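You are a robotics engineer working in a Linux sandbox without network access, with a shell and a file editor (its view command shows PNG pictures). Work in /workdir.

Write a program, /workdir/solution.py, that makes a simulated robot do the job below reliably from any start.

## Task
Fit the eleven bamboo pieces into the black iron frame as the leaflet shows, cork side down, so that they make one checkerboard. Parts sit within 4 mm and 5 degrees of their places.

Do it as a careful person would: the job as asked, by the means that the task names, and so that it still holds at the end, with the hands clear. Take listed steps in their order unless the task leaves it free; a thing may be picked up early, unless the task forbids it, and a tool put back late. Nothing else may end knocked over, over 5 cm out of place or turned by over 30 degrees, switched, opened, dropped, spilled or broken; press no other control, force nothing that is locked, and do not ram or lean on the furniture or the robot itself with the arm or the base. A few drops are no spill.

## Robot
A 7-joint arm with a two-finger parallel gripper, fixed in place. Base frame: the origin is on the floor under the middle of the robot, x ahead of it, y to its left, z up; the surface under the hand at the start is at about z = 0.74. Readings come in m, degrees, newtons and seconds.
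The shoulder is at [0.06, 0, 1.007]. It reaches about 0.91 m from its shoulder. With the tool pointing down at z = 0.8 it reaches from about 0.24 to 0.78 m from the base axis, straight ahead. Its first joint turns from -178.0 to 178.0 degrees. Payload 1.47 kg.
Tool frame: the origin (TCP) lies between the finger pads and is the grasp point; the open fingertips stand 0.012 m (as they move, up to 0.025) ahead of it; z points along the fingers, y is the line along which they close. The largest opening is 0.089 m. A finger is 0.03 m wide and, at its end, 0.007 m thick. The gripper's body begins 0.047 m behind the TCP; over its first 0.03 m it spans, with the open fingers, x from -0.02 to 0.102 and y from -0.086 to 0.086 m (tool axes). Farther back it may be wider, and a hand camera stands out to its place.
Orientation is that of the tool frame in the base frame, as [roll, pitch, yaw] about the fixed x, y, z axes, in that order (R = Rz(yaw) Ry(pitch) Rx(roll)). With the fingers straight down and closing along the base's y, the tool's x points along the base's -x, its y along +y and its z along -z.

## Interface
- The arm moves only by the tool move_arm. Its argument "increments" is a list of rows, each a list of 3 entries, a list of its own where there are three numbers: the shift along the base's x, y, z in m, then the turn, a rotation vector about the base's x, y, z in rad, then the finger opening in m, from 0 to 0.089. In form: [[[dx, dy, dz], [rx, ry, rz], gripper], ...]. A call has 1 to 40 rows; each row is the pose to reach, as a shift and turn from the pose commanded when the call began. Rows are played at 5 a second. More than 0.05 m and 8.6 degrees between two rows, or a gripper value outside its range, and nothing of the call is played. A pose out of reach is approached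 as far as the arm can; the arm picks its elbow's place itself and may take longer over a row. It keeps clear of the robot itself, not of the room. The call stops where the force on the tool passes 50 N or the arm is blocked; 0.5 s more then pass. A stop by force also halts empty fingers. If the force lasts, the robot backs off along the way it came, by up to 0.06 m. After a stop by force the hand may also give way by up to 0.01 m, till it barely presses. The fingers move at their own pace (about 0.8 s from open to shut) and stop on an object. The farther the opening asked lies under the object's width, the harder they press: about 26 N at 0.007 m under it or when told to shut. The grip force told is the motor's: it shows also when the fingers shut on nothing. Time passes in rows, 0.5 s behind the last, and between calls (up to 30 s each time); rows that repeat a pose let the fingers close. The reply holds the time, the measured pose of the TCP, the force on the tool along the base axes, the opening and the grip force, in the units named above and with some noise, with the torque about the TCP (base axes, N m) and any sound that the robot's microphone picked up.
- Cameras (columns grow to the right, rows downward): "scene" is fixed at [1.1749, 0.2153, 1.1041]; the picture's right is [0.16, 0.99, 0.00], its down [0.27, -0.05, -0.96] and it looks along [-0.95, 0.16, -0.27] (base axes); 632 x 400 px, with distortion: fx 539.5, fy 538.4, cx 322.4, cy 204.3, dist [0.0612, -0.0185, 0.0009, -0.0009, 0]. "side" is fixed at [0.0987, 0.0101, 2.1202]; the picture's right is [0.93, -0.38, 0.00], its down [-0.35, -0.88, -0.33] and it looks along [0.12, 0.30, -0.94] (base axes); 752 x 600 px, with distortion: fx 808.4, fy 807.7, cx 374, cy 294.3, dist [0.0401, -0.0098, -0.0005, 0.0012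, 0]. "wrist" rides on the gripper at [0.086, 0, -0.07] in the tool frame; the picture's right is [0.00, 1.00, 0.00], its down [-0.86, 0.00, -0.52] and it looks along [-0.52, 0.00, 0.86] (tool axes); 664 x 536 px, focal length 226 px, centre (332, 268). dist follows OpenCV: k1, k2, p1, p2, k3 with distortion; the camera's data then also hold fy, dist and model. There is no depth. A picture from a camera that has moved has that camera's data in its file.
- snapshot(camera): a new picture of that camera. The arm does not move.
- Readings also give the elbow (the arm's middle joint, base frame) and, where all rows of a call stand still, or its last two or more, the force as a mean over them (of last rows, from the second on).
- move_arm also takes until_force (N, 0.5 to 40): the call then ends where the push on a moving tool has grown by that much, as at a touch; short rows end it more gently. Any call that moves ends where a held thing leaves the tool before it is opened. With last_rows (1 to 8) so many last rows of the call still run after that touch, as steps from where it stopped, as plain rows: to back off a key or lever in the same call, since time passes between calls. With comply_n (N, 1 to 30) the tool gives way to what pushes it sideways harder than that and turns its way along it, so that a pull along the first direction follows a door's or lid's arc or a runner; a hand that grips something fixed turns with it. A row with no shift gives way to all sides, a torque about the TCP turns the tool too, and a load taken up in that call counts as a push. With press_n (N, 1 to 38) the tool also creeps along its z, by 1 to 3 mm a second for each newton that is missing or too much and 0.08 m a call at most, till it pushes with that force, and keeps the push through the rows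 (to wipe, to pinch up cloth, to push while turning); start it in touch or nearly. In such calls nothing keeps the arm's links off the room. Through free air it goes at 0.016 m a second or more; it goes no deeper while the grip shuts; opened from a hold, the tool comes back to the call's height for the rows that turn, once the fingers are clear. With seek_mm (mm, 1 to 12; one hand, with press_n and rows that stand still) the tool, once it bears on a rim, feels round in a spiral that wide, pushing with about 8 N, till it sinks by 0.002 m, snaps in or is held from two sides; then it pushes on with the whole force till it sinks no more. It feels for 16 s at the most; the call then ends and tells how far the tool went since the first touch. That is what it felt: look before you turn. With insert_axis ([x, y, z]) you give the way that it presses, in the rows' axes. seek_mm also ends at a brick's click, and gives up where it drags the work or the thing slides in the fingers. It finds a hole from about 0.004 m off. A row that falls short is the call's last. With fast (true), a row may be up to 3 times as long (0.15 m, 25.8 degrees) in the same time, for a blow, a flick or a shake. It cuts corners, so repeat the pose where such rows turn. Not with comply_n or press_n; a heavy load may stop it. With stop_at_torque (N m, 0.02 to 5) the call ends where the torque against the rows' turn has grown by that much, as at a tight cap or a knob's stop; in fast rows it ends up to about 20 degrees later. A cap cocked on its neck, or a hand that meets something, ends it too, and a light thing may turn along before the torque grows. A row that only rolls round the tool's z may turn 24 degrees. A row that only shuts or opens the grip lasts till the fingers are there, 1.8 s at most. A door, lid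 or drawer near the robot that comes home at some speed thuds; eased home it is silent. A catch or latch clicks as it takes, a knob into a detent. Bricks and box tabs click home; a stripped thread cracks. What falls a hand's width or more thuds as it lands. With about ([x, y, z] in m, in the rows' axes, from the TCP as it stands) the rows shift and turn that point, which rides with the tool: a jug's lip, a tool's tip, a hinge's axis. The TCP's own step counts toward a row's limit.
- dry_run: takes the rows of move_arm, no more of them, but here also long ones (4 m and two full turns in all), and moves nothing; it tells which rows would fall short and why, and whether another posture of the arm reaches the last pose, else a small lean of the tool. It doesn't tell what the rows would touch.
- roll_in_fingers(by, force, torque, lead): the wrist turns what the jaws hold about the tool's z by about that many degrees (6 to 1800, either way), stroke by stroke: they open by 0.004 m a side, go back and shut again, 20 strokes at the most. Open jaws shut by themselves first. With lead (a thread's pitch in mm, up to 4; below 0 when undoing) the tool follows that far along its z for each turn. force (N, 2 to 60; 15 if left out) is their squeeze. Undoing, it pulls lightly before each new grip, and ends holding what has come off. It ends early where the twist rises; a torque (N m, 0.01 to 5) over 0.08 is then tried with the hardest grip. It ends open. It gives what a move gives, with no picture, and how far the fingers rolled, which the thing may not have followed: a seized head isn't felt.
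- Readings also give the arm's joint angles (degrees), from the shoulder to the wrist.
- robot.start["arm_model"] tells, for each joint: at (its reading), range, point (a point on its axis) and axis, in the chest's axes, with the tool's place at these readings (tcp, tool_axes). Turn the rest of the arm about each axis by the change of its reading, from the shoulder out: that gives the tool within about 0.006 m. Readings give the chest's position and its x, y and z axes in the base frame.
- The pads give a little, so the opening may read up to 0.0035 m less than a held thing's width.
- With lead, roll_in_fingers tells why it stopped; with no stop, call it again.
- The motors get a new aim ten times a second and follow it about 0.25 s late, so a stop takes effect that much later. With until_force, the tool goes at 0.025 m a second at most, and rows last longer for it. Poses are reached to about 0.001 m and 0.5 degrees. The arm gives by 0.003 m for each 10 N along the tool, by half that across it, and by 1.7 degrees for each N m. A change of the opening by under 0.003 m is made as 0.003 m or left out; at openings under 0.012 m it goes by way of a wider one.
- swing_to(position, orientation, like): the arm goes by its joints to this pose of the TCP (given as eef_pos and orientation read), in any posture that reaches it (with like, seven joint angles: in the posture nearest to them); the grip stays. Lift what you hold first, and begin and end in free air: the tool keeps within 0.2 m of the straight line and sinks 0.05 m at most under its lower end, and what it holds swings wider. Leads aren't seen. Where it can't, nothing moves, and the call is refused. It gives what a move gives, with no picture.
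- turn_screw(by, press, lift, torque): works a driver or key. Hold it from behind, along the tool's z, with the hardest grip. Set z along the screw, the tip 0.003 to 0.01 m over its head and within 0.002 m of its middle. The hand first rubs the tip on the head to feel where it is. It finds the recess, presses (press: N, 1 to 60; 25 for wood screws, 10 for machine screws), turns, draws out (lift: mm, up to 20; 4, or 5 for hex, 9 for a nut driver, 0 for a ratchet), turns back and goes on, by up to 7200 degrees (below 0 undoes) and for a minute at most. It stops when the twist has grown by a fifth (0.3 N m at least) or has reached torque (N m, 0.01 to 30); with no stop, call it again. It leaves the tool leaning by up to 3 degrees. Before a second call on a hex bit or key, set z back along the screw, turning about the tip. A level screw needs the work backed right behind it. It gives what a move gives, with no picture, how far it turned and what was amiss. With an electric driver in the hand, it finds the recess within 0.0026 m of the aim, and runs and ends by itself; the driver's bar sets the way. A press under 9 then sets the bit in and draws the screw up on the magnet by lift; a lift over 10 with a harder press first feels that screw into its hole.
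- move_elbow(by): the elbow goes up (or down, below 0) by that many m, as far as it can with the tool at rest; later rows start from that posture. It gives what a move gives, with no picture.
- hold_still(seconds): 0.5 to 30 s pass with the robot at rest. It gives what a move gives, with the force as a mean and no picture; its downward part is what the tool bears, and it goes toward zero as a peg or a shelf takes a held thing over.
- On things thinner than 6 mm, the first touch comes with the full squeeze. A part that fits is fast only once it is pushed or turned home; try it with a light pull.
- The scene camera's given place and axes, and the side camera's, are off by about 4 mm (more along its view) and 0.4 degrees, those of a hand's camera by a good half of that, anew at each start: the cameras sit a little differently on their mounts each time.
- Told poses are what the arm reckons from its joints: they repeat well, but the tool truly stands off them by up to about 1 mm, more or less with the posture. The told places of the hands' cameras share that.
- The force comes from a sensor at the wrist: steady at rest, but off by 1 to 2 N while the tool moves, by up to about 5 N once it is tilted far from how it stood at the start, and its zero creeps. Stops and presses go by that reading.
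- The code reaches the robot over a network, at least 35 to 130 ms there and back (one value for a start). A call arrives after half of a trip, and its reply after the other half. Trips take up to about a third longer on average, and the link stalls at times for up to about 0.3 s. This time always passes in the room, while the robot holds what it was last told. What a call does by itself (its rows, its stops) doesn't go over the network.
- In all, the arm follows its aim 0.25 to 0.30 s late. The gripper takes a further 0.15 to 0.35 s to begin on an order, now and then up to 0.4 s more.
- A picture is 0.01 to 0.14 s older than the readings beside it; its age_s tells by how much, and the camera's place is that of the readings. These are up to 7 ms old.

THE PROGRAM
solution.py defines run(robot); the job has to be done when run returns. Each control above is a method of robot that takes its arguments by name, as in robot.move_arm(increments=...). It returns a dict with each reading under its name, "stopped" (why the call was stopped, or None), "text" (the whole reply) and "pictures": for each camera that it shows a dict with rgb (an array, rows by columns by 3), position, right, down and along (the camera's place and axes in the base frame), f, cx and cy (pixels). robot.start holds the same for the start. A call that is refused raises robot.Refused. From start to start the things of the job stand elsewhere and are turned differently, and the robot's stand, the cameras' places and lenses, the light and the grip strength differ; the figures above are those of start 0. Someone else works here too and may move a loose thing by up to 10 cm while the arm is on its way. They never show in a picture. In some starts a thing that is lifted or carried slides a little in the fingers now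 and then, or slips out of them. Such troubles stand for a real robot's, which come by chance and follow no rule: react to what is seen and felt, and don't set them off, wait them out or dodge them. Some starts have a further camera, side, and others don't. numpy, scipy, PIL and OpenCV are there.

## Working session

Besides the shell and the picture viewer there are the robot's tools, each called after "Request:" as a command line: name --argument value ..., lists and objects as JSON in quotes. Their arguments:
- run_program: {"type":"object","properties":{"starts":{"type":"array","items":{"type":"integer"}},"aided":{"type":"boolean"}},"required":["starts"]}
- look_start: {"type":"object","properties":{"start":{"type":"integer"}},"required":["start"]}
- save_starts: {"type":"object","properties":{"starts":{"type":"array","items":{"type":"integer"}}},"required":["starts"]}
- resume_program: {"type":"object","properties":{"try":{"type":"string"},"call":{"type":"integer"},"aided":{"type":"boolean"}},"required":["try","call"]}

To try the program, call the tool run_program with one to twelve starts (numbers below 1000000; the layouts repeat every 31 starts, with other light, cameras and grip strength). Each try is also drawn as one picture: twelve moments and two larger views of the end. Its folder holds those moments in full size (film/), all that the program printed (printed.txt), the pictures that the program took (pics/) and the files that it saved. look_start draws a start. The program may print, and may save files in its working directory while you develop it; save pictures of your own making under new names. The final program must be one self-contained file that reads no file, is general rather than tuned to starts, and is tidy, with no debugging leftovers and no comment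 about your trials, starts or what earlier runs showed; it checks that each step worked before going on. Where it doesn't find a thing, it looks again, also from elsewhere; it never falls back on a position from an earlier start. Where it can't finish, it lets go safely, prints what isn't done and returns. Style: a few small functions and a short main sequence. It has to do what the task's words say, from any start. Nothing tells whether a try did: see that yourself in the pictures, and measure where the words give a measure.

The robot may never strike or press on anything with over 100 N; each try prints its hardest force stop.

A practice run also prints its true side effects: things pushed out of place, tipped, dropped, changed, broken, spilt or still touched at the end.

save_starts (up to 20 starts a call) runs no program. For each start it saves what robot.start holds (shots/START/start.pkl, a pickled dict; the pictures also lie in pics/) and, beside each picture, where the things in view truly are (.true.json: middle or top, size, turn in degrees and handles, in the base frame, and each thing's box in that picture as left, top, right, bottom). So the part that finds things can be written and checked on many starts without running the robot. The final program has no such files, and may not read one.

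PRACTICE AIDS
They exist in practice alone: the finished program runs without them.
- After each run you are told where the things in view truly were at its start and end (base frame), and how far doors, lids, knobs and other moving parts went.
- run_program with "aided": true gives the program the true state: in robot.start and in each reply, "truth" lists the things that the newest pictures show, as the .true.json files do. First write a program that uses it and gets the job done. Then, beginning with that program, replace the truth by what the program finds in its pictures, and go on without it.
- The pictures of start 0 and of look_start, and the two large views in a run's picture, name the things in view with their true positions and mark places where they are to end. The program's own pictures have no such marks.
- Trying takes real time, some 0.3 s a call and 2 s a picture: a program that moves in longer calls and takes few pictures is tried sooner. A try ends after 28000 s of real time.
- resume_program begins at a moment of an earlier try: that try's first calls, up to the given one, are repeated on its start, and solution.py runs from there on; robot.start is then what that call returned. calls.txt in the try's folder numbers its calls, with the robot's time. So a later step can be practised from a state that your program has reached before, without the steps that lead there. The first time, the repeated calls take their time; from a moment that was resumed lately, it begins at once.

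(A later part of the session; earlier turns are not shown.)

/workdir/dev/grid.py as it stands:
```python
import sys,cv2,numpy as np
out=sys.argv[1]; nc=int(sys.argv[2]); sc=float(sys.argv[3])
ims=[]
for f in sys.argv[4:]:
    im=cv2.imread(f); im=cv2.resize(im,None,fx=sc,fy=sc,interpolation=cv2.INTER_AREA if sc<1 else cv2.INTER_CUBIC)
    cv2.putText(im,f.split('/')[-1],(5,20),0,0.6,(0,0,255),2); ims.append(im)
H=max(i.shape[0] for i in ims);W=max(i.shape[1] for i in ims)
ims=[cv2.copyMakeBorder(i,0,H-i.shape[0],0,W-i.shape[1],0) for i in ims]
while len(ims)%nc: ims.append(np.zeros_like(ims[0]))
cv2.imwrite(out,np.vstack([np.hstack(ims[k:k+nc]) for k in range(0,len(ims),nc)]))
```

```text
very row is in reach': '', 'truth': [{'name': 'iron frame', 'centre': [0.368, 0.497, 0.749], 'size': [0.191, 0.193, 0.017], 'yaw': 0.0, 'tilt': 0, 'foot_top_z': [0.74, 0.757]}, {'name': 'long bamboo piece', 'centre': [0.358, 0.362, 0.75], 'size': [0.083, 0.02, 0.02], 'yaw': 6.0, 'tilt': 0, 'foot_top_z': [0.74, 0.76]}, {'name': 'square bamboo piece', 'centre': [0.292, 0.3, 0.75], 'size': [0.041, 0.041, 0.02], 'yaw': 149.0, 'tilt': 0, 'foot_top_z': [0.74, 0.76]}, {'name': 'corner bamboo piece', 'centre': [0.375, 0.295, 0.75], 'size': [0.041, 0.041, 0.02], 'yaw': -29.0, 'tilt': 0, 'foot_top_z': [0.74, 0.76]}, {'name': 'hooked bamboo piece', 'centre': [0.212, 0.323, 0.75], 'size': [0.041, 0.062, 0.02], 'yaw': -155.0, 'tilt': 0, 'foot_top_z': [0.74, 0.76]}, {'name': 'stepped bamboo piece', 'centre': [0.517, 0.36, 0.75], 'size': [0.041, 0.062, 0.02], 'yaw': -145.0, 'tilt': 0, 'foot_top_z': [0.74, 0.76]}, {'name': 'tee bamboo piece', 'centre': [0.216, 0.448, 0.75], 'size': [0.041, 0.062, 0.02], 'yaw': 95.0, 'tilt': 0, 'foot_top_z': [0.74, 0.76]}, {'name': 'notched bamboo piece', 'centre': [0.542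, 0.532, 0.75], 'size': [0.062, 0.041, 0.02], 'yaw': -127.0, 'tilt': 0, 'foot_top_z': [0.74, 0.76]}, {'name': 'thick bamboo piece', 'centre': [0.222, 0.515, 0.75], 'size': [0.041, 0.062, 0.02], 'yaw': -97.0, 'tilt': 0, 'foot_top_z': [0.74, 0.76]}, {'name': 'zigzag bamboo piece', 'centre': [0.107, 0.427, 0.75], 'size': [0.062, 0.062, 0.02], 'yaw': -115.0, 'tilt': 0, 'foot_top_z': [0.74, 0.76]}, {'name': 'angle bamboo piece', 'centre': [0.617, 0.434, 0.75], 'size': [0.062, 0.062, 0.02], 'yaw': 104.0, 'tilt': 0, 'foot_top_z': [0.74, 0.76]}, {'name': 'crooked bamboo piece', 'centre': [0.081, 0.321, 0.75], 'size': [0.062, 0.062, 0.02], 'yaw': -42.0, 'tilt': 0, 'foot_top_z': [0.74, 0.76]}, {'name': 'leaflet', 'centre': [0.359, 0.73, 0.873], 'size': [0.42, 0.193, 0.265], 'yaw': -2.0, 'tilt': 0, 'foot_top_z': [0.74, 1.005]}, {'name': 'corn holder', 'centre': [-0.017, 0.47, 0.749], 'size': [0.018, 0.018, 0.058], 'yaw': 160.0, 'tilt': 90, 'foot_top_z': [0.74, 0.758]}, {'name': 'half corn cob', 'centre': [-0.06, 0.328, 0.762], 'size': [0.11, 0.045, 0.045], 'yaw': -10.0, 'tilt': 0, 'foot_top_z': [0.74, 0.785]}], 'pictures': {}}
[ 0.3 -0.   0. ] [9.3, 15.4, 41.9, 127.0, -14.9, 42.4, -126.8] None
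[0.  0.1 0. ] [12.6, -4.6, 40.0, 146.3, 4.9, 37.3, -61.0] None
[ 0.3  0.7 -0.1] [9.3, 6.6, 33.8, 135.3, -5.3, 39.5, 4.0] None
[-0.6 -0.1  0.5] [21.1, -10.4, 44.8, 150.3, 11.7, 38.1, 77.4] None

start 24: the program ran to its end; ended at 37 s after 28 calls; force stops 0; side effects: none; picture: runs/008_start24/film.png
truly, at the start (base frame, m): iron frame middle [0.46, 0.515, 0.749], turned 0.0 degrees; long bamboo piece middle [0.635, 0.343, 0.75], turned 26.0 degrees; square bamboo piece middle [0.73, 0.324, 0.75], turned -45.0 degrees; corner bamboo piece middle [0.435, 0.346, 0.75], turned 126.0 degrees; hooked bamboo piece middle [0.355, 0.267, 0.75], turned 118.0 degrees; stepped bamboo piece middle [0.608, 0.451, 0.75], turned 8.0 degrees; tee bamboo piece middle [0.262, 0.463, 0.75], turned 97.0 degrees; notched bamboo piece middle [0.701, 0.427, 0.75], turned 26.0 degrees; thick bamboo piece middle [0.317, 0.362, 0.75], turned -129.0 degrees; zigzag bamboo piece middle [0.239, 0.557, 0.75], turned -176.0 degrees; angle bamboo piece middle [0.652, 0.566, 0.75], turned 169.0 degrees; crooked bamboo piece middle [0.208, 0.317, 0.75], turned -45.0 degrees
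truly, at the end (base frame, m): iron frame middle [0.46, 0.515, 0.749], turned 0.0 degrees; long bamboo piece middle [0.635, 0.343, 0.75], turned 26.0 degrees; square bamboo piece middle [0.73, 0.324, 0.75], turned -45.0 degrees; corner bamboo piece middle [0.435, 0.346, 0.75], turned 126.0 degrees; hooked bamboo piece middle [0.355, 0.267, 0.75], turned 118.0 degrees; stepped bamboo piece middle [0.608, 0.451, 0.75], turned 8.0 degrees; tee bamboo piece middle [0.262, 0.463, 0.75], turned 97.0 degrees; notched bamboo piece middle [0.701, 0.427, 0.75], turned 26.0 degrees; thick bamboo piece middle [0.317, 0.362, 0.75], turned -129.0 degrees; zigzag bamboo piece middle [0.239, 0.557, 0.75], turned -176.0 degrees; angle bamboo piece middle [0.652, 0.566, 0.75], turned 169.0 degrees; crooked bamboo piece middle [0.208, 0.317, 0.75], turned -45.0 degrees; corn holder middle [0.084, 0.47, 0.749], turned 160.0 degrees; corn holder middle [0.043, 0.566, 0.749], turned -165.0 degrees; half corn cob middle [0.04, 0.328, 0.762], turned -10.0 degrees; corn holder middle [-0.003, 0.454, 0.749], turned 120.0 degrees
0, 'foot_top_z': [0.74, 0.757]}, {'name': 'long bamboo piece', 'centre': [0.635, 0.343, 0.75], 'size': [0.083, 0.02, 0.02], 'yaw': 26.0, 'tilt': 0, 'foot_top_z': [0.74, 0.76]}, {'name': 'square bamboo piece', 'centre': [0.73, 0.324, 0.75], 'size': [0.041, 0.041, 0.02], 'yaw': -45.0, 'tilt': 0, 'foot_top_z': [0.74, 0.76]}, {'name': 'corner bamboo piece', 'centre': [0.435, 0.346, 0.75], 'size': [0.041, 0.041, 0.02], 'yaw': 126.0, 'tilt': 0, 'foot_top_z': [0.74, 0.76]}, {'name': 'hooked bamboo piece', 'centre': [0.355, 0.267, 0.75], 'size': [0.041, 0.062, 0.02], 'yaw': 118.0, 'tilt': 0, 'foot_top_z': [0.74, 0.76]}, {'name': 'stepped bamboo piece', 'centre': [0.608, 0.451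, 0.75], 'size': [0.041, 0.062, 0.02], 'yaw': 8.0, 'tilt': 0, 'foot_top_z': [0.74, 0.76]}, {'name': 'tee bamboo piece', 'centre': [0.262, 0.463, 0.75], 'size': [0.041, 0.062, 0.02], 'yaw': 97.0, 'tilt': 0, 'foot_top_z': [0.74, 0.76]}, {'name': 'notched bamboo piece', 'centre': [0.701, 0.427, 0.75], 'size': [0.062, 0.041, 0.02], 'yaw': 26.0, 'tilt': 0, 'foot_top_z': [0.74, 0.76]}, {'name': 'thick bamboo piece', 'centre': [0.317, 0.362, 0.75], 'size': [0.041, 0.062, 0.02], 'yaw': -129.0, 'tilt': 0, 'foot_top_z': [0.74, 0.76]}, {'name': 'zigzag bamboo piece', 'centre': [0.239, 0.557, 0.75], 'size': [0.062, 0.062, 0.02], 'yaw': -176.0, 'tilt': 0, 'foot_top_z': [0.74, 0.76]}, {'name': 'angle bamboo piece', 'centre': [0.652, 0.566, 0.75], 'size': [0.062, 0.062, 0.02], 'yaw': 169.0, 'tilt': 0, 'foot_top_z': [0.74, 0.76]}, {'name': 'crooked bamboo piece', 'centre': [0.208, 0.317, 0.75], 'size': [0.062, 0.062, 0.02], 'yaw': -45.0, 'tilt': 0, 'foot_top_z': [0.74, 0.76]}, {'name': 'leaflet', 'centre': [0.47, 0.73, 0.873], 'size': [0.42, 0.193, 0.265], 'yaw': 1.0, 'tilt': 0, 'foot_top_z': [0.74, 1.005]}, {'name': 'corn holder', 'centre': [0.084, 0.47, 0.749], 'size': [0.018, 0.018, 0.058], 'yaw': 160.0, 'tilt': 90, 'foot_top_z': [0.74, 0.758]}, {'name': 'corn holder', 'centre': [0.043, 0.566, 0.749], 'size': [0.018, 0.018, 0.058], 'yaw': -165.0, 'tilt': 90, 'foot_top_z': [0.74, 0.758]}, {'name': 'half corn cob', 'centre': [0.04, 0.328, 0.762], 'size': [0.11, 0.045, 0.045], 'yaw': -10.0, 'tilt': 0, 'foot_top_z': [0.74, 0.785]}], 'pictures': {}}
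[-0.2  0.  -0.5] [34.8, 48.6, -6.4, 68.5, 5.3, 63.5, -140.5] None
[ 0.7 -0.2  0.1] [62.5, 19.3, -20.8, 117.7, 9.5, 44.6, -63.8] None
[-0.2  0.4  0.7] [69.1, -0.6, -26.9, 142.8, -0.5, 37.4, 0.6] None
[-0.1 -0.1 -0.1] [87.9, 18.6, -22.6, 119.0, 10.7, 44.2, 78.2] None

start 29: the program ran to its end; ended at 38 s after 27 calls; force stops 0; side effects: none; picture: runs/008_start29/film.png
truly, at the start (base frame, m): iron frame middle [0.364, 0.518, 0.749], turned 1.0 degrees; long bamboo piece middle [0.482, 0.318, 0.75], turned -146.0 degrees; square bamboo piece middle [0.51, 0.581, 0.75], turned 168.0 degrees; corner bamboo piece middle [0.139, 0.346, 0.75], turned 48.0 degrees; hooked bamboo piece middle [0.185, 0.429, 0.75], turned 11.0 degrees; stepped bamboo piece middle [0.525, 0.496, 0.75], turned -73.0 degrees; tee bamboo piece middle [0.2, 0.568, 0.75], turned -155.0 degrees; notched bamboo piece middle [0.586, 0.578, 0.75], turned -124.0 degrees; thick bamboo piece middle [0.32, 0.363, 0.75], turned 77.0 degrees; zigzag bamboo piece middle [0.048, 0.582, 0.75], turned -136.0 degrees; angle bamboo piece middle [0.593, 0.346, 0.75], turned 98.0 degrees; crooked bamboo piece middle [0.088, 0.46, 0.75], turned 119.0 degrees; corn holder middle [-0.016, 0.47, 0.749], turned 160.0 degrees; corn holder middle [-0.057, 0.566, 0.749], turned -165.0 degrees; half corn cob middle [-0.06, 0.328, 0.762], turned -10.0 degrees; leaflet middle [0.36, 0.737, 0.873], turned 0.0 degrees
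truly, at the end (base frame, m): iron frame middle [0.364, 0.518, 0.749], turned 1.0 degrees; long bamboo piece middle [0.482, 0.318, 0.75], turned -146.0 degrees; square bamboo piece middle [0.51, 0.581, 0.75], turned 168.0 degrees; corner bamboo piece middle [0.139, 0.346, 0.75], turned 48.0 degrees; hooked bamboo piece middle [0.185, 0.429, 0.75], turned 11.0 degrees; stepped bamboo piece middle [0.525, 0.496, 0.75], turned -73.0 degrees; tee bamboo piece middle [0.2, 0.568, 0.75], turned -155.0 degrees; notched bamboo piece middle [0.586, 0.578, 0.75], turned -124.0 degrees; thick bamboo piece middle [0.32, 0.363, 0.75], turned 77.0 degrees; zigzag bamboo piece middle [0.048, 0.582, 0.75], turned -136.0 degrees; angle bamboo piece middle [0.593, 0.346, 0.75], turned 98.0 degrees; crooked bamboo piece middle [0.088, 0.46, 0.75], turned 119.0 degrees; leaflet middle [0.36, 0.737, 0.873], turned 0.0 degrees
 0, 'foot_top_z': [0.74, 0.757]}, {'name': 'long bamboo piece', 'centre': [0.482, 0.318, 0.75], 'size': [0.083, 0.02, 0.02], 'yaw': -146.0, 'tilt': 0, 'foot_top_z': [0.74, 0.76]}, {'name': 'square bamboo piece', 'centre': [0.51, 0.581, 0.75], 'size': [0.041, 0.041, 0.02], 'yaw': 168.0, 'tilt': 0, 'foot_top_z': [0.74, 0.76]}, {'name': 'corner bamboo piece', 'centre': [0.139, 0.346, 0.75], 'size': [0.041, 0.041, 0.02], 'yaw': 48.0, 'tilt': 0, 'foot_top_z': [0.74, 0.76]}, {'name': 'hooked bamboo piece', 'centre': [0.185, 0.429, 0.75], 'size': [0.041, 0.062, 0.02], 'yaw': 11.0, 'tilt': 0, 'foot_top_z': [0.74, 0.76]}, {'name': 'stepped bamboo piece', 'centre': [0.525, 0.496, 0.75], 'size': [0.041, 0.062, 0.02], 'yaw': -73.0, 'tilt': 0, 'foot_top_z': [0.74, 0.76]}, {'name': 'tee bamboo piece', 'centre': [0.2, 0.568, 0.75], 'size': [0.041, 0.062, 0.02], 'yaw': -155.0, 'tilt':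 0, 'foot_top_z': [0.74, 0.76]}, {'name': 'notched bamboo piece', 'centre': [0.586, 0.578, 0.75], 'size': [0.062, 0.041, 0.02], 'yaw': -124.0, 'tilt': 0, 'foot_top_z': [0.74, 0.76]}, {'name': 'thick bamboo piece', 'centre': [0.32, 0.363, 0.75], 'size': [0.041, 0.062, 0.02], 'yaw': 77.0, 'tilt': 0, 'foot_top_z': [0.74, 0.76]}, {'name': 'zigzag bamboo piece', 'centre': [0.048, 0.582, 0.75], 'size': [0.062, 0.062, 0.02], 'yaw': -136.0, 'tilt': 0, 'foot_top_z': [0.74, 0.76]}, {'name': 'angle bamboo piece', 'centre': [0.593, 0.346, 0.75], 'size': [0.062, 0.062, 0.02], 'yaw': 98.0, 'tilt': 0, 'foot_top_z': [0.74, 0.76]}, {'name': 'crooked bamboo piece', 'centre': [0.088, 0.46, 0.75], 'size': [0.062, 0.062, 0.02], 'yaw': 119.0, 'tilt': 0, 'foot_top_z': [0.74, 0.76]}, {'name': 'leaflet', 'centre': [0.36, 0.737, 0.873], 'size': [0.42, 0.193, 0.265], 'yaw': 0.0, 'tilt': 0, 'foot_top_z': [0.74, 1.005]}, {'name': 'corn holder', 'centre': [-0.016, 0.47, 0.749], 'size': [0.018, 0.018, 0.058], 'yaw': 160.0, 'tilt': 90, 'foot_top_z': [0.74, 0.758]}, {'name': 'corn holder', 'centre': [-0.057, 0.566, 0.749], 'size': [0.018, 0.018, 0.058], 'yaw': -165.0, 'tilt': 90, 'foot_top_z': [0.74, 0.758]}, {'name': 'half corn cob', 'centre': [-0.06, 0.328, 0.762], 'size': [0.11, 0.045, 0.045], 'yaw': -10.0, 'tilt': 0, 'foot_top_z': [0.74, 0.785]}], 'pictures': {}}
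[-0.4  0.  -0.5] [23.8, 21.5, 14.1, 113.8, -7.2, 45.4, -132.5] None
[ 0.7 -0.6  0. ] [47.0, -9.3, 30.8, 151.1, 8.0, 37.0, -63.3] None
[-0.1  1.1 -0.1] [44.2, 9.2, 29.7, 132.0, -7.0, 40.2, 5.3] None
[-0.7 -0.8  0.5] [47.5, 50.7, -1.0, 64.3, 0.7, 65.1, 85.1] None
```

```bash
cd /workdir
for i in 20 17; do grep -v "^\[" runs/008_start$i/printed.txt | sed "s/'truth'.*//" | cut -c1-420 | grep -v "wrist_\|grip_\|chest"; head -1 runs/008_start$i/printed.txt; done
```

```text
t: 5.7
eef_pos: [0.4908, -0.2901, 1.0201]
orientation: [179.6, -25.1, -34.0]
joint angles: [-79.0, -12.0, 43.1, 126.5, 13.3, 37.7, -9.3]
elbow: [0.0909, 0.0301, 1.3021]
out of reach, approached as far as the arm can: row 1
{'stopped': None, 'text': 'would fall short: row 7, 8, 9, 10 (row 7: joint 1 at its end (1 is at the shoulder); short by 0.009 m and 3.0 degrees; no clear posture reaches the last pose from here; it does with the tool turned by [-4.0, -30.0, 0.0] degrees about the base axes)', 'would fall short': 'row 7, 8, 9, 10 (row 7: joint 1 at its end (1 is at the shoulder); short by 0.009 m and 3.0 degrees; no clear posture rea
{'stopped': None, 'text': 'every row is in reach', 'every row is in reach': '', 
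[-0.3  0.6  0. ] [-78.9, -12.0, 43.1, 126.5, 13.3, 37.7, -9.4] None
t: 5.7
eef_pos: [0.5217, 0.2395, 1.0199]
orientation: [179.9, -24.9, 27.5]
joint angles: [71.1, -11.5, -41.7, 126.3, -13.1, 37.9, 9.4]
elbow: [0.0869, -0.03, 1.3019]
out of reach, approached as far as the arm can: row 1
{'stopped': None, 'text': 'would fall short: row 7, 8, 9, 10 (row 7: the arm is stretched; short by 0.011 m and 4.0 degrees; no clear posture reaches the last pose from here; it does with the tool turned by [24.0, -18.0, 0.0] degrees about the base axes)', 'would fall short': 'row 7, 8, 9, 10 (row 7: the arm is stretched; short by 0.011 m and 4.0 degrees; no clear posture reaches the last pose from here; it does with
{'stopped': None, 'text': 'every row is in reach', 'every row is in reach': '', 
[-0.1  0.3 -0.3] [71.0, -11.5, -41.7, 126.3, -13.1, 37.9, 9.5] None
```

```bash
cd /workdir; P=runs/008_start12/pics; ls $P | grep wrist.png | tr '\n' ' '; python3 dev/grid.py dev/g.png 3 0.8 $(ls $P/*wrist.png | sed -n '2,7p')
```

```text
000_wrist.png 004_wrist.png 006_wrist.png 008_wrist.png 011_wrist.png 014_wrist.png 016_wrist.png 019_wrist.png 021_wrist.png 025_wrist.png 028_wrist.png 030_wrist.png 033_wrist.png 
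```

View /workdir/dev/g.png

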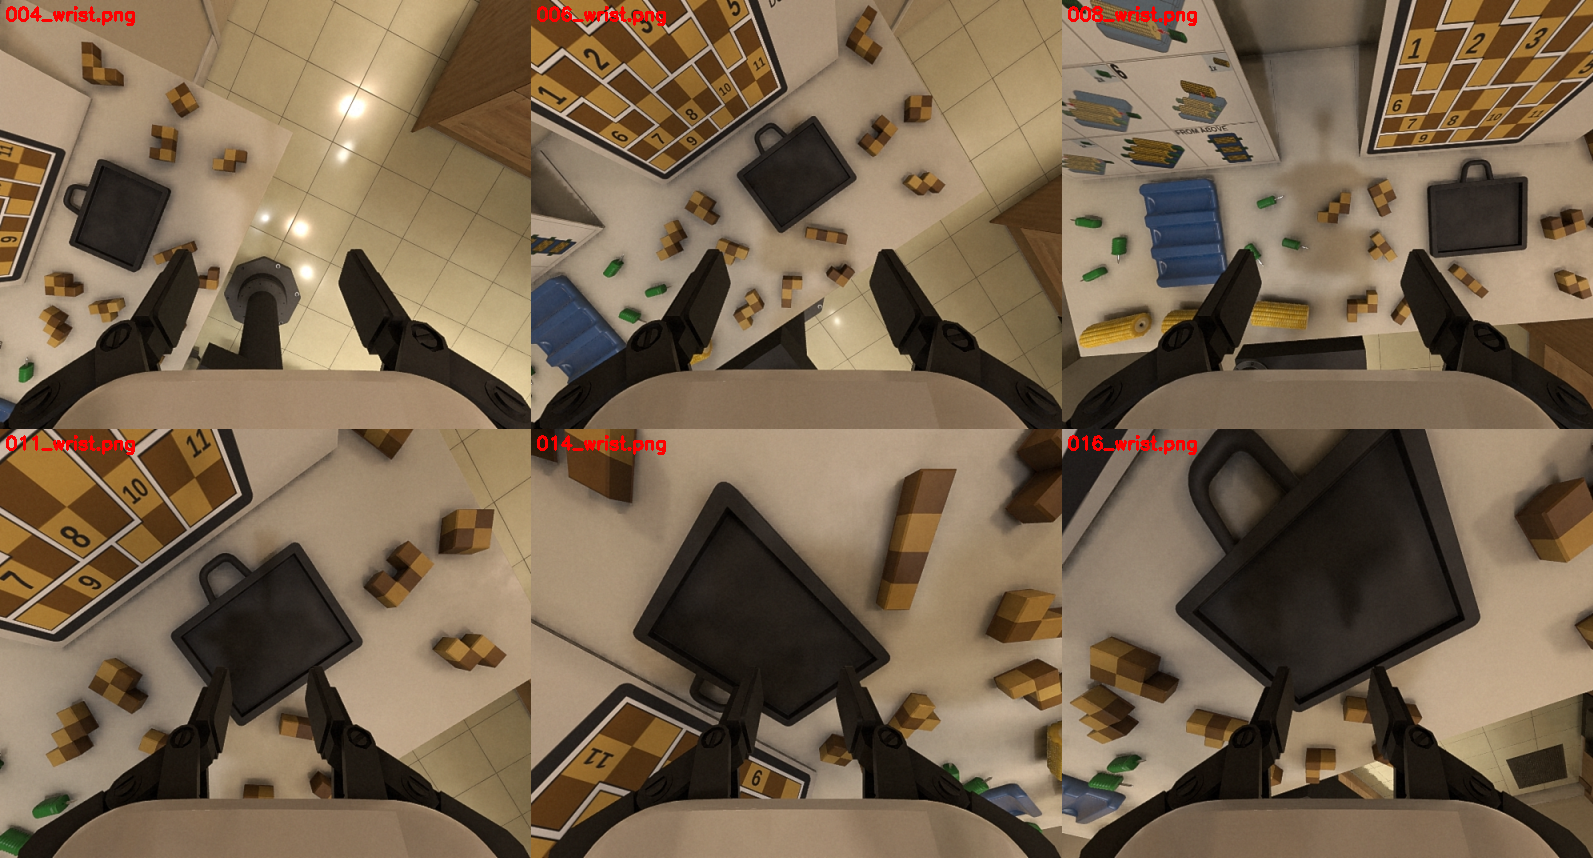

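```bash
cd /workdir; ls; ls dev runs; cat solution.py; for f in dev/*.py; do echo "== $f"; cat $f; done
```

```text
dev
pics
runs
shots
solution.py
start0
dev:
col.py
g.png
grid.py
l.png
leaf.py
m1.png
m2.png
mont.py
plot.py
truth.py

runs:
004_start0
005_start0
006_start0
007_start0
008_start1
008_start11
008_start12
008_start13
008_start15
008_start17
008_start20
008_start22
008_start24
008_start29
008_start5
008_start9
import numpy as np, pickle
from scipy.spatial.transform import Rotation

SHOULDER = np.array([0.06, 0.0, 1.007])
def hand_pose(xyz, yaw, lean=0.0, roll=0.0):
    T = np.eye(4)
    T[:3, :3] = Rotation.from_euler("ZXY", [yaw, np.pi + roll, lean]).as_matrix()
    T[:3, 3] = xyz
    return T
def wrap(a): return (a + np.pi) % (2 * np.pi) - np.pi
def polar(T):
    yaw, roll, lean = Rotation.from_matrix(T[:3, :3] @ np.diag([1., -1, -1])).as_euler("ZXY")
    x, y = T[:2, 3] - SHOULDER[:2]
    az = np.arctan2(y, x)
    return np.array([np.hypot(x, y), az, T[2, 3], wrap(yaw - az), -lean, roll])
def unpolar(q):
    r, az, z, turn, lean, roll = q
    return hand_pose([SHOULDER[0] + r * np.cos(az), r * np.sin(az), z], az + turn, lean, roll)
class Arm:
    def __init__(s, robot):
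        s.robot = robot; s.r = robot.start; s.g = 0.089
    @property
    def pose(s):
        T = np.eye(4); T[:3, 3] = s.r['eef_pos']; T[:3, :3] = Rotation.from_euler('xyz', s.r['orientation'], degrees=True).as_matrix(); return T
    def rows(s, T):
        A = s.pose; a, b = polar(A), polar(T)
        j7 = -np.radians(s.r['joint angles'][6]); a[3] = j7 + wrap(a[3] - j7)
        d = b - a
        n = int(max(1, np.ceil(max(np.linalg.norm([d[0], d[1] * max(a[0], b[0]), d[2]]) / 0.04, np.degrees(np.linalg.norm([d[1] + d[3], d[4], d[5]])) / 8))))
        out = []
        for k in range(1, n + 1):
            P = unpolar(a + d * k / n)
            out.append([(P[:3, 3] - A[:3, 3]).tolist(), Rotation.from_matrix(P[:3, :3] @ A[:3, :3].T).as_rotvec().tolist(), s.g])
        return out
    def go(s, T):
        while True:
            rows = s.rows(T)
            s.r = s.robot.move_arm(increments=rows[:20] + ([rows[-1]] if len(rows) <= 20 else []))
            if len(rows) <= 20 or s.r['stopped']: break
        print(np.round((s.pose - T)[:3, 3] * 1e3, 1), s.r['joint angles'], s.r['stopped'])
def run(robot):
    a = Arm(robot); log = []
    th = {t['name']: t for t in robot.start['truth']}
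    def snap(tag):
        r = robot.snapshot(camera='wrist'); p = dict(r['pictures']['wrist']); log.append((tag, a.pose, a.r['grip_width'], p, r['truth']))
    fr = th['iron frame']; fy = np.radians(fr['yaw']); c = np.array(fr['centre'][:2]) - 0.022 * np.array([-np.sin(fy), np.cos(fy)])
    az = np.arctan2(c[1], c[0] - 0.06)
    for k in (-1, 0, 1):
        a.go(unpolar([0.52, az + k * 0.52, 1.02, 0, np.radians(25), 0]))
        if k == -1:
            a.r = robot.move_elbow(by=0.3); print(a.r['text'])
        snap('survey')
    r = np.hypot(c[0] - 0.06, c[1]) - 0.03
    a.g = 0.05
    for turn, z, lean in ((0, 0.88, 25), (-100, 0.83, 0), (0, 0.82, 0), (100, 0.83, 0), (160, 0.87, 0)):
        a.go(unpolar([r, az, z, np.radians(turn), np.radians(lean), 0])); snap('cal')
    d = robot.dry_run(increments=a.rows(unpolar([0.78, az, 0.8, 1.5, 0, 0]))); print(d)
    d = robot.dry_run(increments=a.rows(unpolar([0.6, az, 0.8, 1.5, 0, 0]))); print(d)
    n = 0
    for name, t in th.items():
        if 'piece' in name and n < 4:
            q = polar(hand_pose(t['centre'], 0)); 
            if q[0] > 0.68: continue
            n += 1
            a.go(unpolar([q[0], q[1], 0.83, [2.4, 1, 0, -1.5][n - 1], 0, 0])); snap('hover')
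    pickle.dump(log, open('log.pkl', 'wb'))
== dev/col.py
from truth import *
from plot import *
import cv2
LAY=["12233444","11223454","61723355","66788A5B","77788ABB","9999AABB"]
NAMES=dict(zip("123456789AB","stepped zigzag crooked notched tee corner angle square long hooked thick".split()))
def cells(k):
    rc=np.array([(r,c) for r in range(6) for c in range(8) if LAY[r][c]==k])
    xy=np.c_[rc[:,1],-rc[:,0]]*0.021
    return xy-(xy.min(0)+xy.max(0))/2,(rc.sum(1)%2==1)
def proj(p,P):
    d=P-p['position']; z=d@p['along']; return np.c_[p['cx']+p['f']*(d@p['right'])/z,p['cy']+p['f']*(d@p['down'])/z]
if __name__=='__main__':
  ims=[]
  for i in list(range(34))+[62]:
    s=start(i); th=things(i); p=s['pictures']['wrist']; im=cv2.blur(p['rgb'].astype('f4'),(3,3))
    L=[];D=[]
    for k,n in NAMES.items():
        t=th[n+' bamboo piece']; xy,li=cells(k); a=np.radians(t['yaw']); R=np.array([[np.cos(a),-np.sin(a)],[np.sin(a),np.cos(a)]])
        P=np.c_[xy@R.T+t['centre'][:2],np.full(len(xy),.76)]
        for (u,v),l in zip(proj(p,P),li):
            if 0<u<660 and 0<v<300: (L if l else D).append(im[int(v),int(u)])
    if not L: continue
    L=np.array(L);D=np.array(D)
    f=lambda A:np.c_[np.log(A[:,0]/A[:,1]),np.log(A[:,0]/A[:,2])]
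    fr=th['iron frame']; tb=[im[int(v),int(u)] for u,v in proj(p,np.array([[fr['centre'][0]+.12*np.cos(a),fr['centre'][1]+.12*np.sin(a),.74] for a in np.arange(20)])) if 0<u<660 and 0<v<300]
    body=im[460:520,250:420].reshape(-1,3).mean(0)
    T=np.median(tb,0) if tb else np.ones(3)
    print(i,len(L),'T',T.round(),f(T[None]).round(2)[0],'body',f(body[None]).round(2)[0],'L',np.median(L,0).round(),np.percentile(f(L),[5,95],0).T.round(2).tolist(),'D',np.median(D,0).round(),np.percentile(f(D),[5,95],0).T.round(2).tolist())
== dev/grid.py
import sys,cv2,numpy as np
out=sys.argv[1]; nc=int(sys.argv[2]); sc=float(sys.argv[3])
ims=[]
for f in sys.argv[4:]:
    im=cv2.imread(f); im=cv2.resize(im,None,fx=sc,fy=sc,interpolation=cv2.INTER_AREA if sc<1 else cv2.INTER_CUBIC)
    cv2.putText(im,f.split('/')[-1],(5,20),0,0.6,(0,0,255),2); ims.append(im)
H=max(i.shape[0] for i in ims);W=max(i.shape[1] for i in ims)
ims=[cv2.copyMakeBorder(i,0,H-i.shape[0],0,W-i.shape[1],0) for i in ims]
while len(ims)%nc: ims.append(np.zeros_like(ims[0]))
cv2.imwrite(out,np.vstack([np.hstack(ims[k:k+nc]) for k in range(0,len(ims),nc)]))
== dev/leaf.py
import pickle,sys,cv2,numpy as np
s=pickle.load(open(f'/workdir/shots/1/start.pkl','rb'))
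im=s['pictures']['side']['rgb'][:,:,::-1].copy()
print(im.shape)
c=im[20:380,340:700]
cv2.imwrite('dev/l.png',cv2.resize(c,None,fx=3.5,fy=3.5,interpolation=cv2.INTER_CUBIC))
== dev/mont.py
import pickle,sys,cv2,numpy as np
cam=sys.argv[1]; out=sys.argv[2]; ids=[int(x) for x in sys.argv[3:]]
ims=[]
for i in ids:
    s=pickle.load(open(f'/workdir/shots/{i}/start.pkl','rb'))
    im=s['pictures'][cam]['rgb'][:,:,::-1].copy()
    im=cv2.resize(im,(640,int(im.shape[0]*640/im.shape[1])),interpolation=cv2.INTER_AREA)
    cv2.putText(im,str(i),(5,25),0,0.9,(0,0,255),2)
    ims.append(im)
H=max(i.shape[0] for i in ims)
ims=[cv2.copyMakeBorder(i,0,H-i.shape[0],0,0,0) for i in ims]
while len(ims)%3: ims.append(np.zeros_like(ims[0]))
cv2.imwrite(out,np.vstack([np.hstack(ims[k:k+3]) for k in range(0,len(ims),3)]))
== dev/plot.py
import cv2,numpy as np
def scatter(x,y,xr,yr,w=520,h=300,title=''):
    im=np.full((h,w,3),255,np.uint8)
    X=lambda v:int((v-xr[0])/(xr[1]-xr[0])*(w-1)); Y=lambda v:int((1-(v-yr[0])/(yr[1]-yr[0]))*(h-1))
    for t in np.linspace(*xr,9): cv2.line(im,(X(t),0),(X(t),h),(225,225,225)); cv2.putText(im,'%.3g'%t,(X(t),h-4),0,0.35,(0,0,0))
    for t in np.linspace(*yr,7): cv2.line(im,(0,Y(t)),(w,Y(t)),(225,225,225)); cv2.putText(im,'%.3g'%t,(2,Y(t)),0,0.35,(0,0,0))
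    for a,b in zip(x,y):
        if np.isfinite(a) and np.isfinite(b): cv2.circle(im,(X(a),Y(b)),2,(200,0,0),-1)
    cv2.putText(im,title,(40,15),0,0.5,(0,0,200)); return im
== dev/truth.py
import pickle,json,glob,os,numpy as np
def start(i): return pickle.load(open(f'/workdir/shots/{i}/start.pkl','rb'))
def things(i):
    th={}
    for f in glob.glob(f'/workdir/shots/{i}/pics/*.true.json'):
        for t in json.load(open(f))['things']: th[t['name']]=t
    return th
```

View /workdir/start0/pics/000_scene.png

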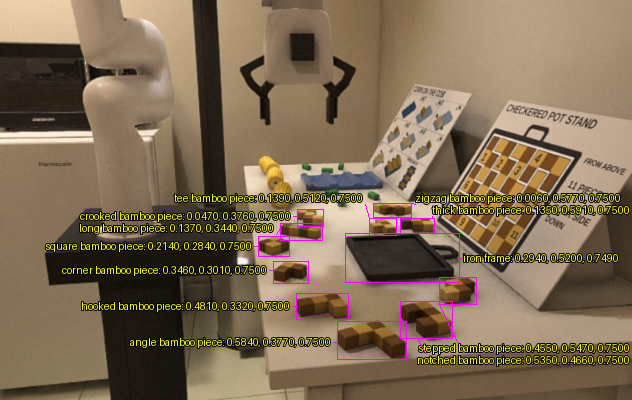

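```bash
cd /workdir; ls runs/008_start1/pics | head -40; python dev/grid.py dev/g.png 3 1 $(ls runs/008_start1/pics/*wrist.png | sed -n '2,7p')
```

```text
000_scene.json
000_scene.png
000_side.json
000_side.png
000_wrist.json
000_wrist.png
005_wrist.json
005_wrist.png
007_wrist.json
007_wrist.png
010_wrist.json
010_wrist.png
012_wrist.json
012_wrist.png
015_wrist.json
015_wrist.png
017_wrist.json
017_wrist.png
020_wrist.json
020_wrist.png
022_wrist.json
022_wrist.png
026_wrist.json
026_wrist.png
029_wrist.json
029_wrist.png
031_wrist.json
031_wrist.png
034_wrist.json
034_wrist.png
```

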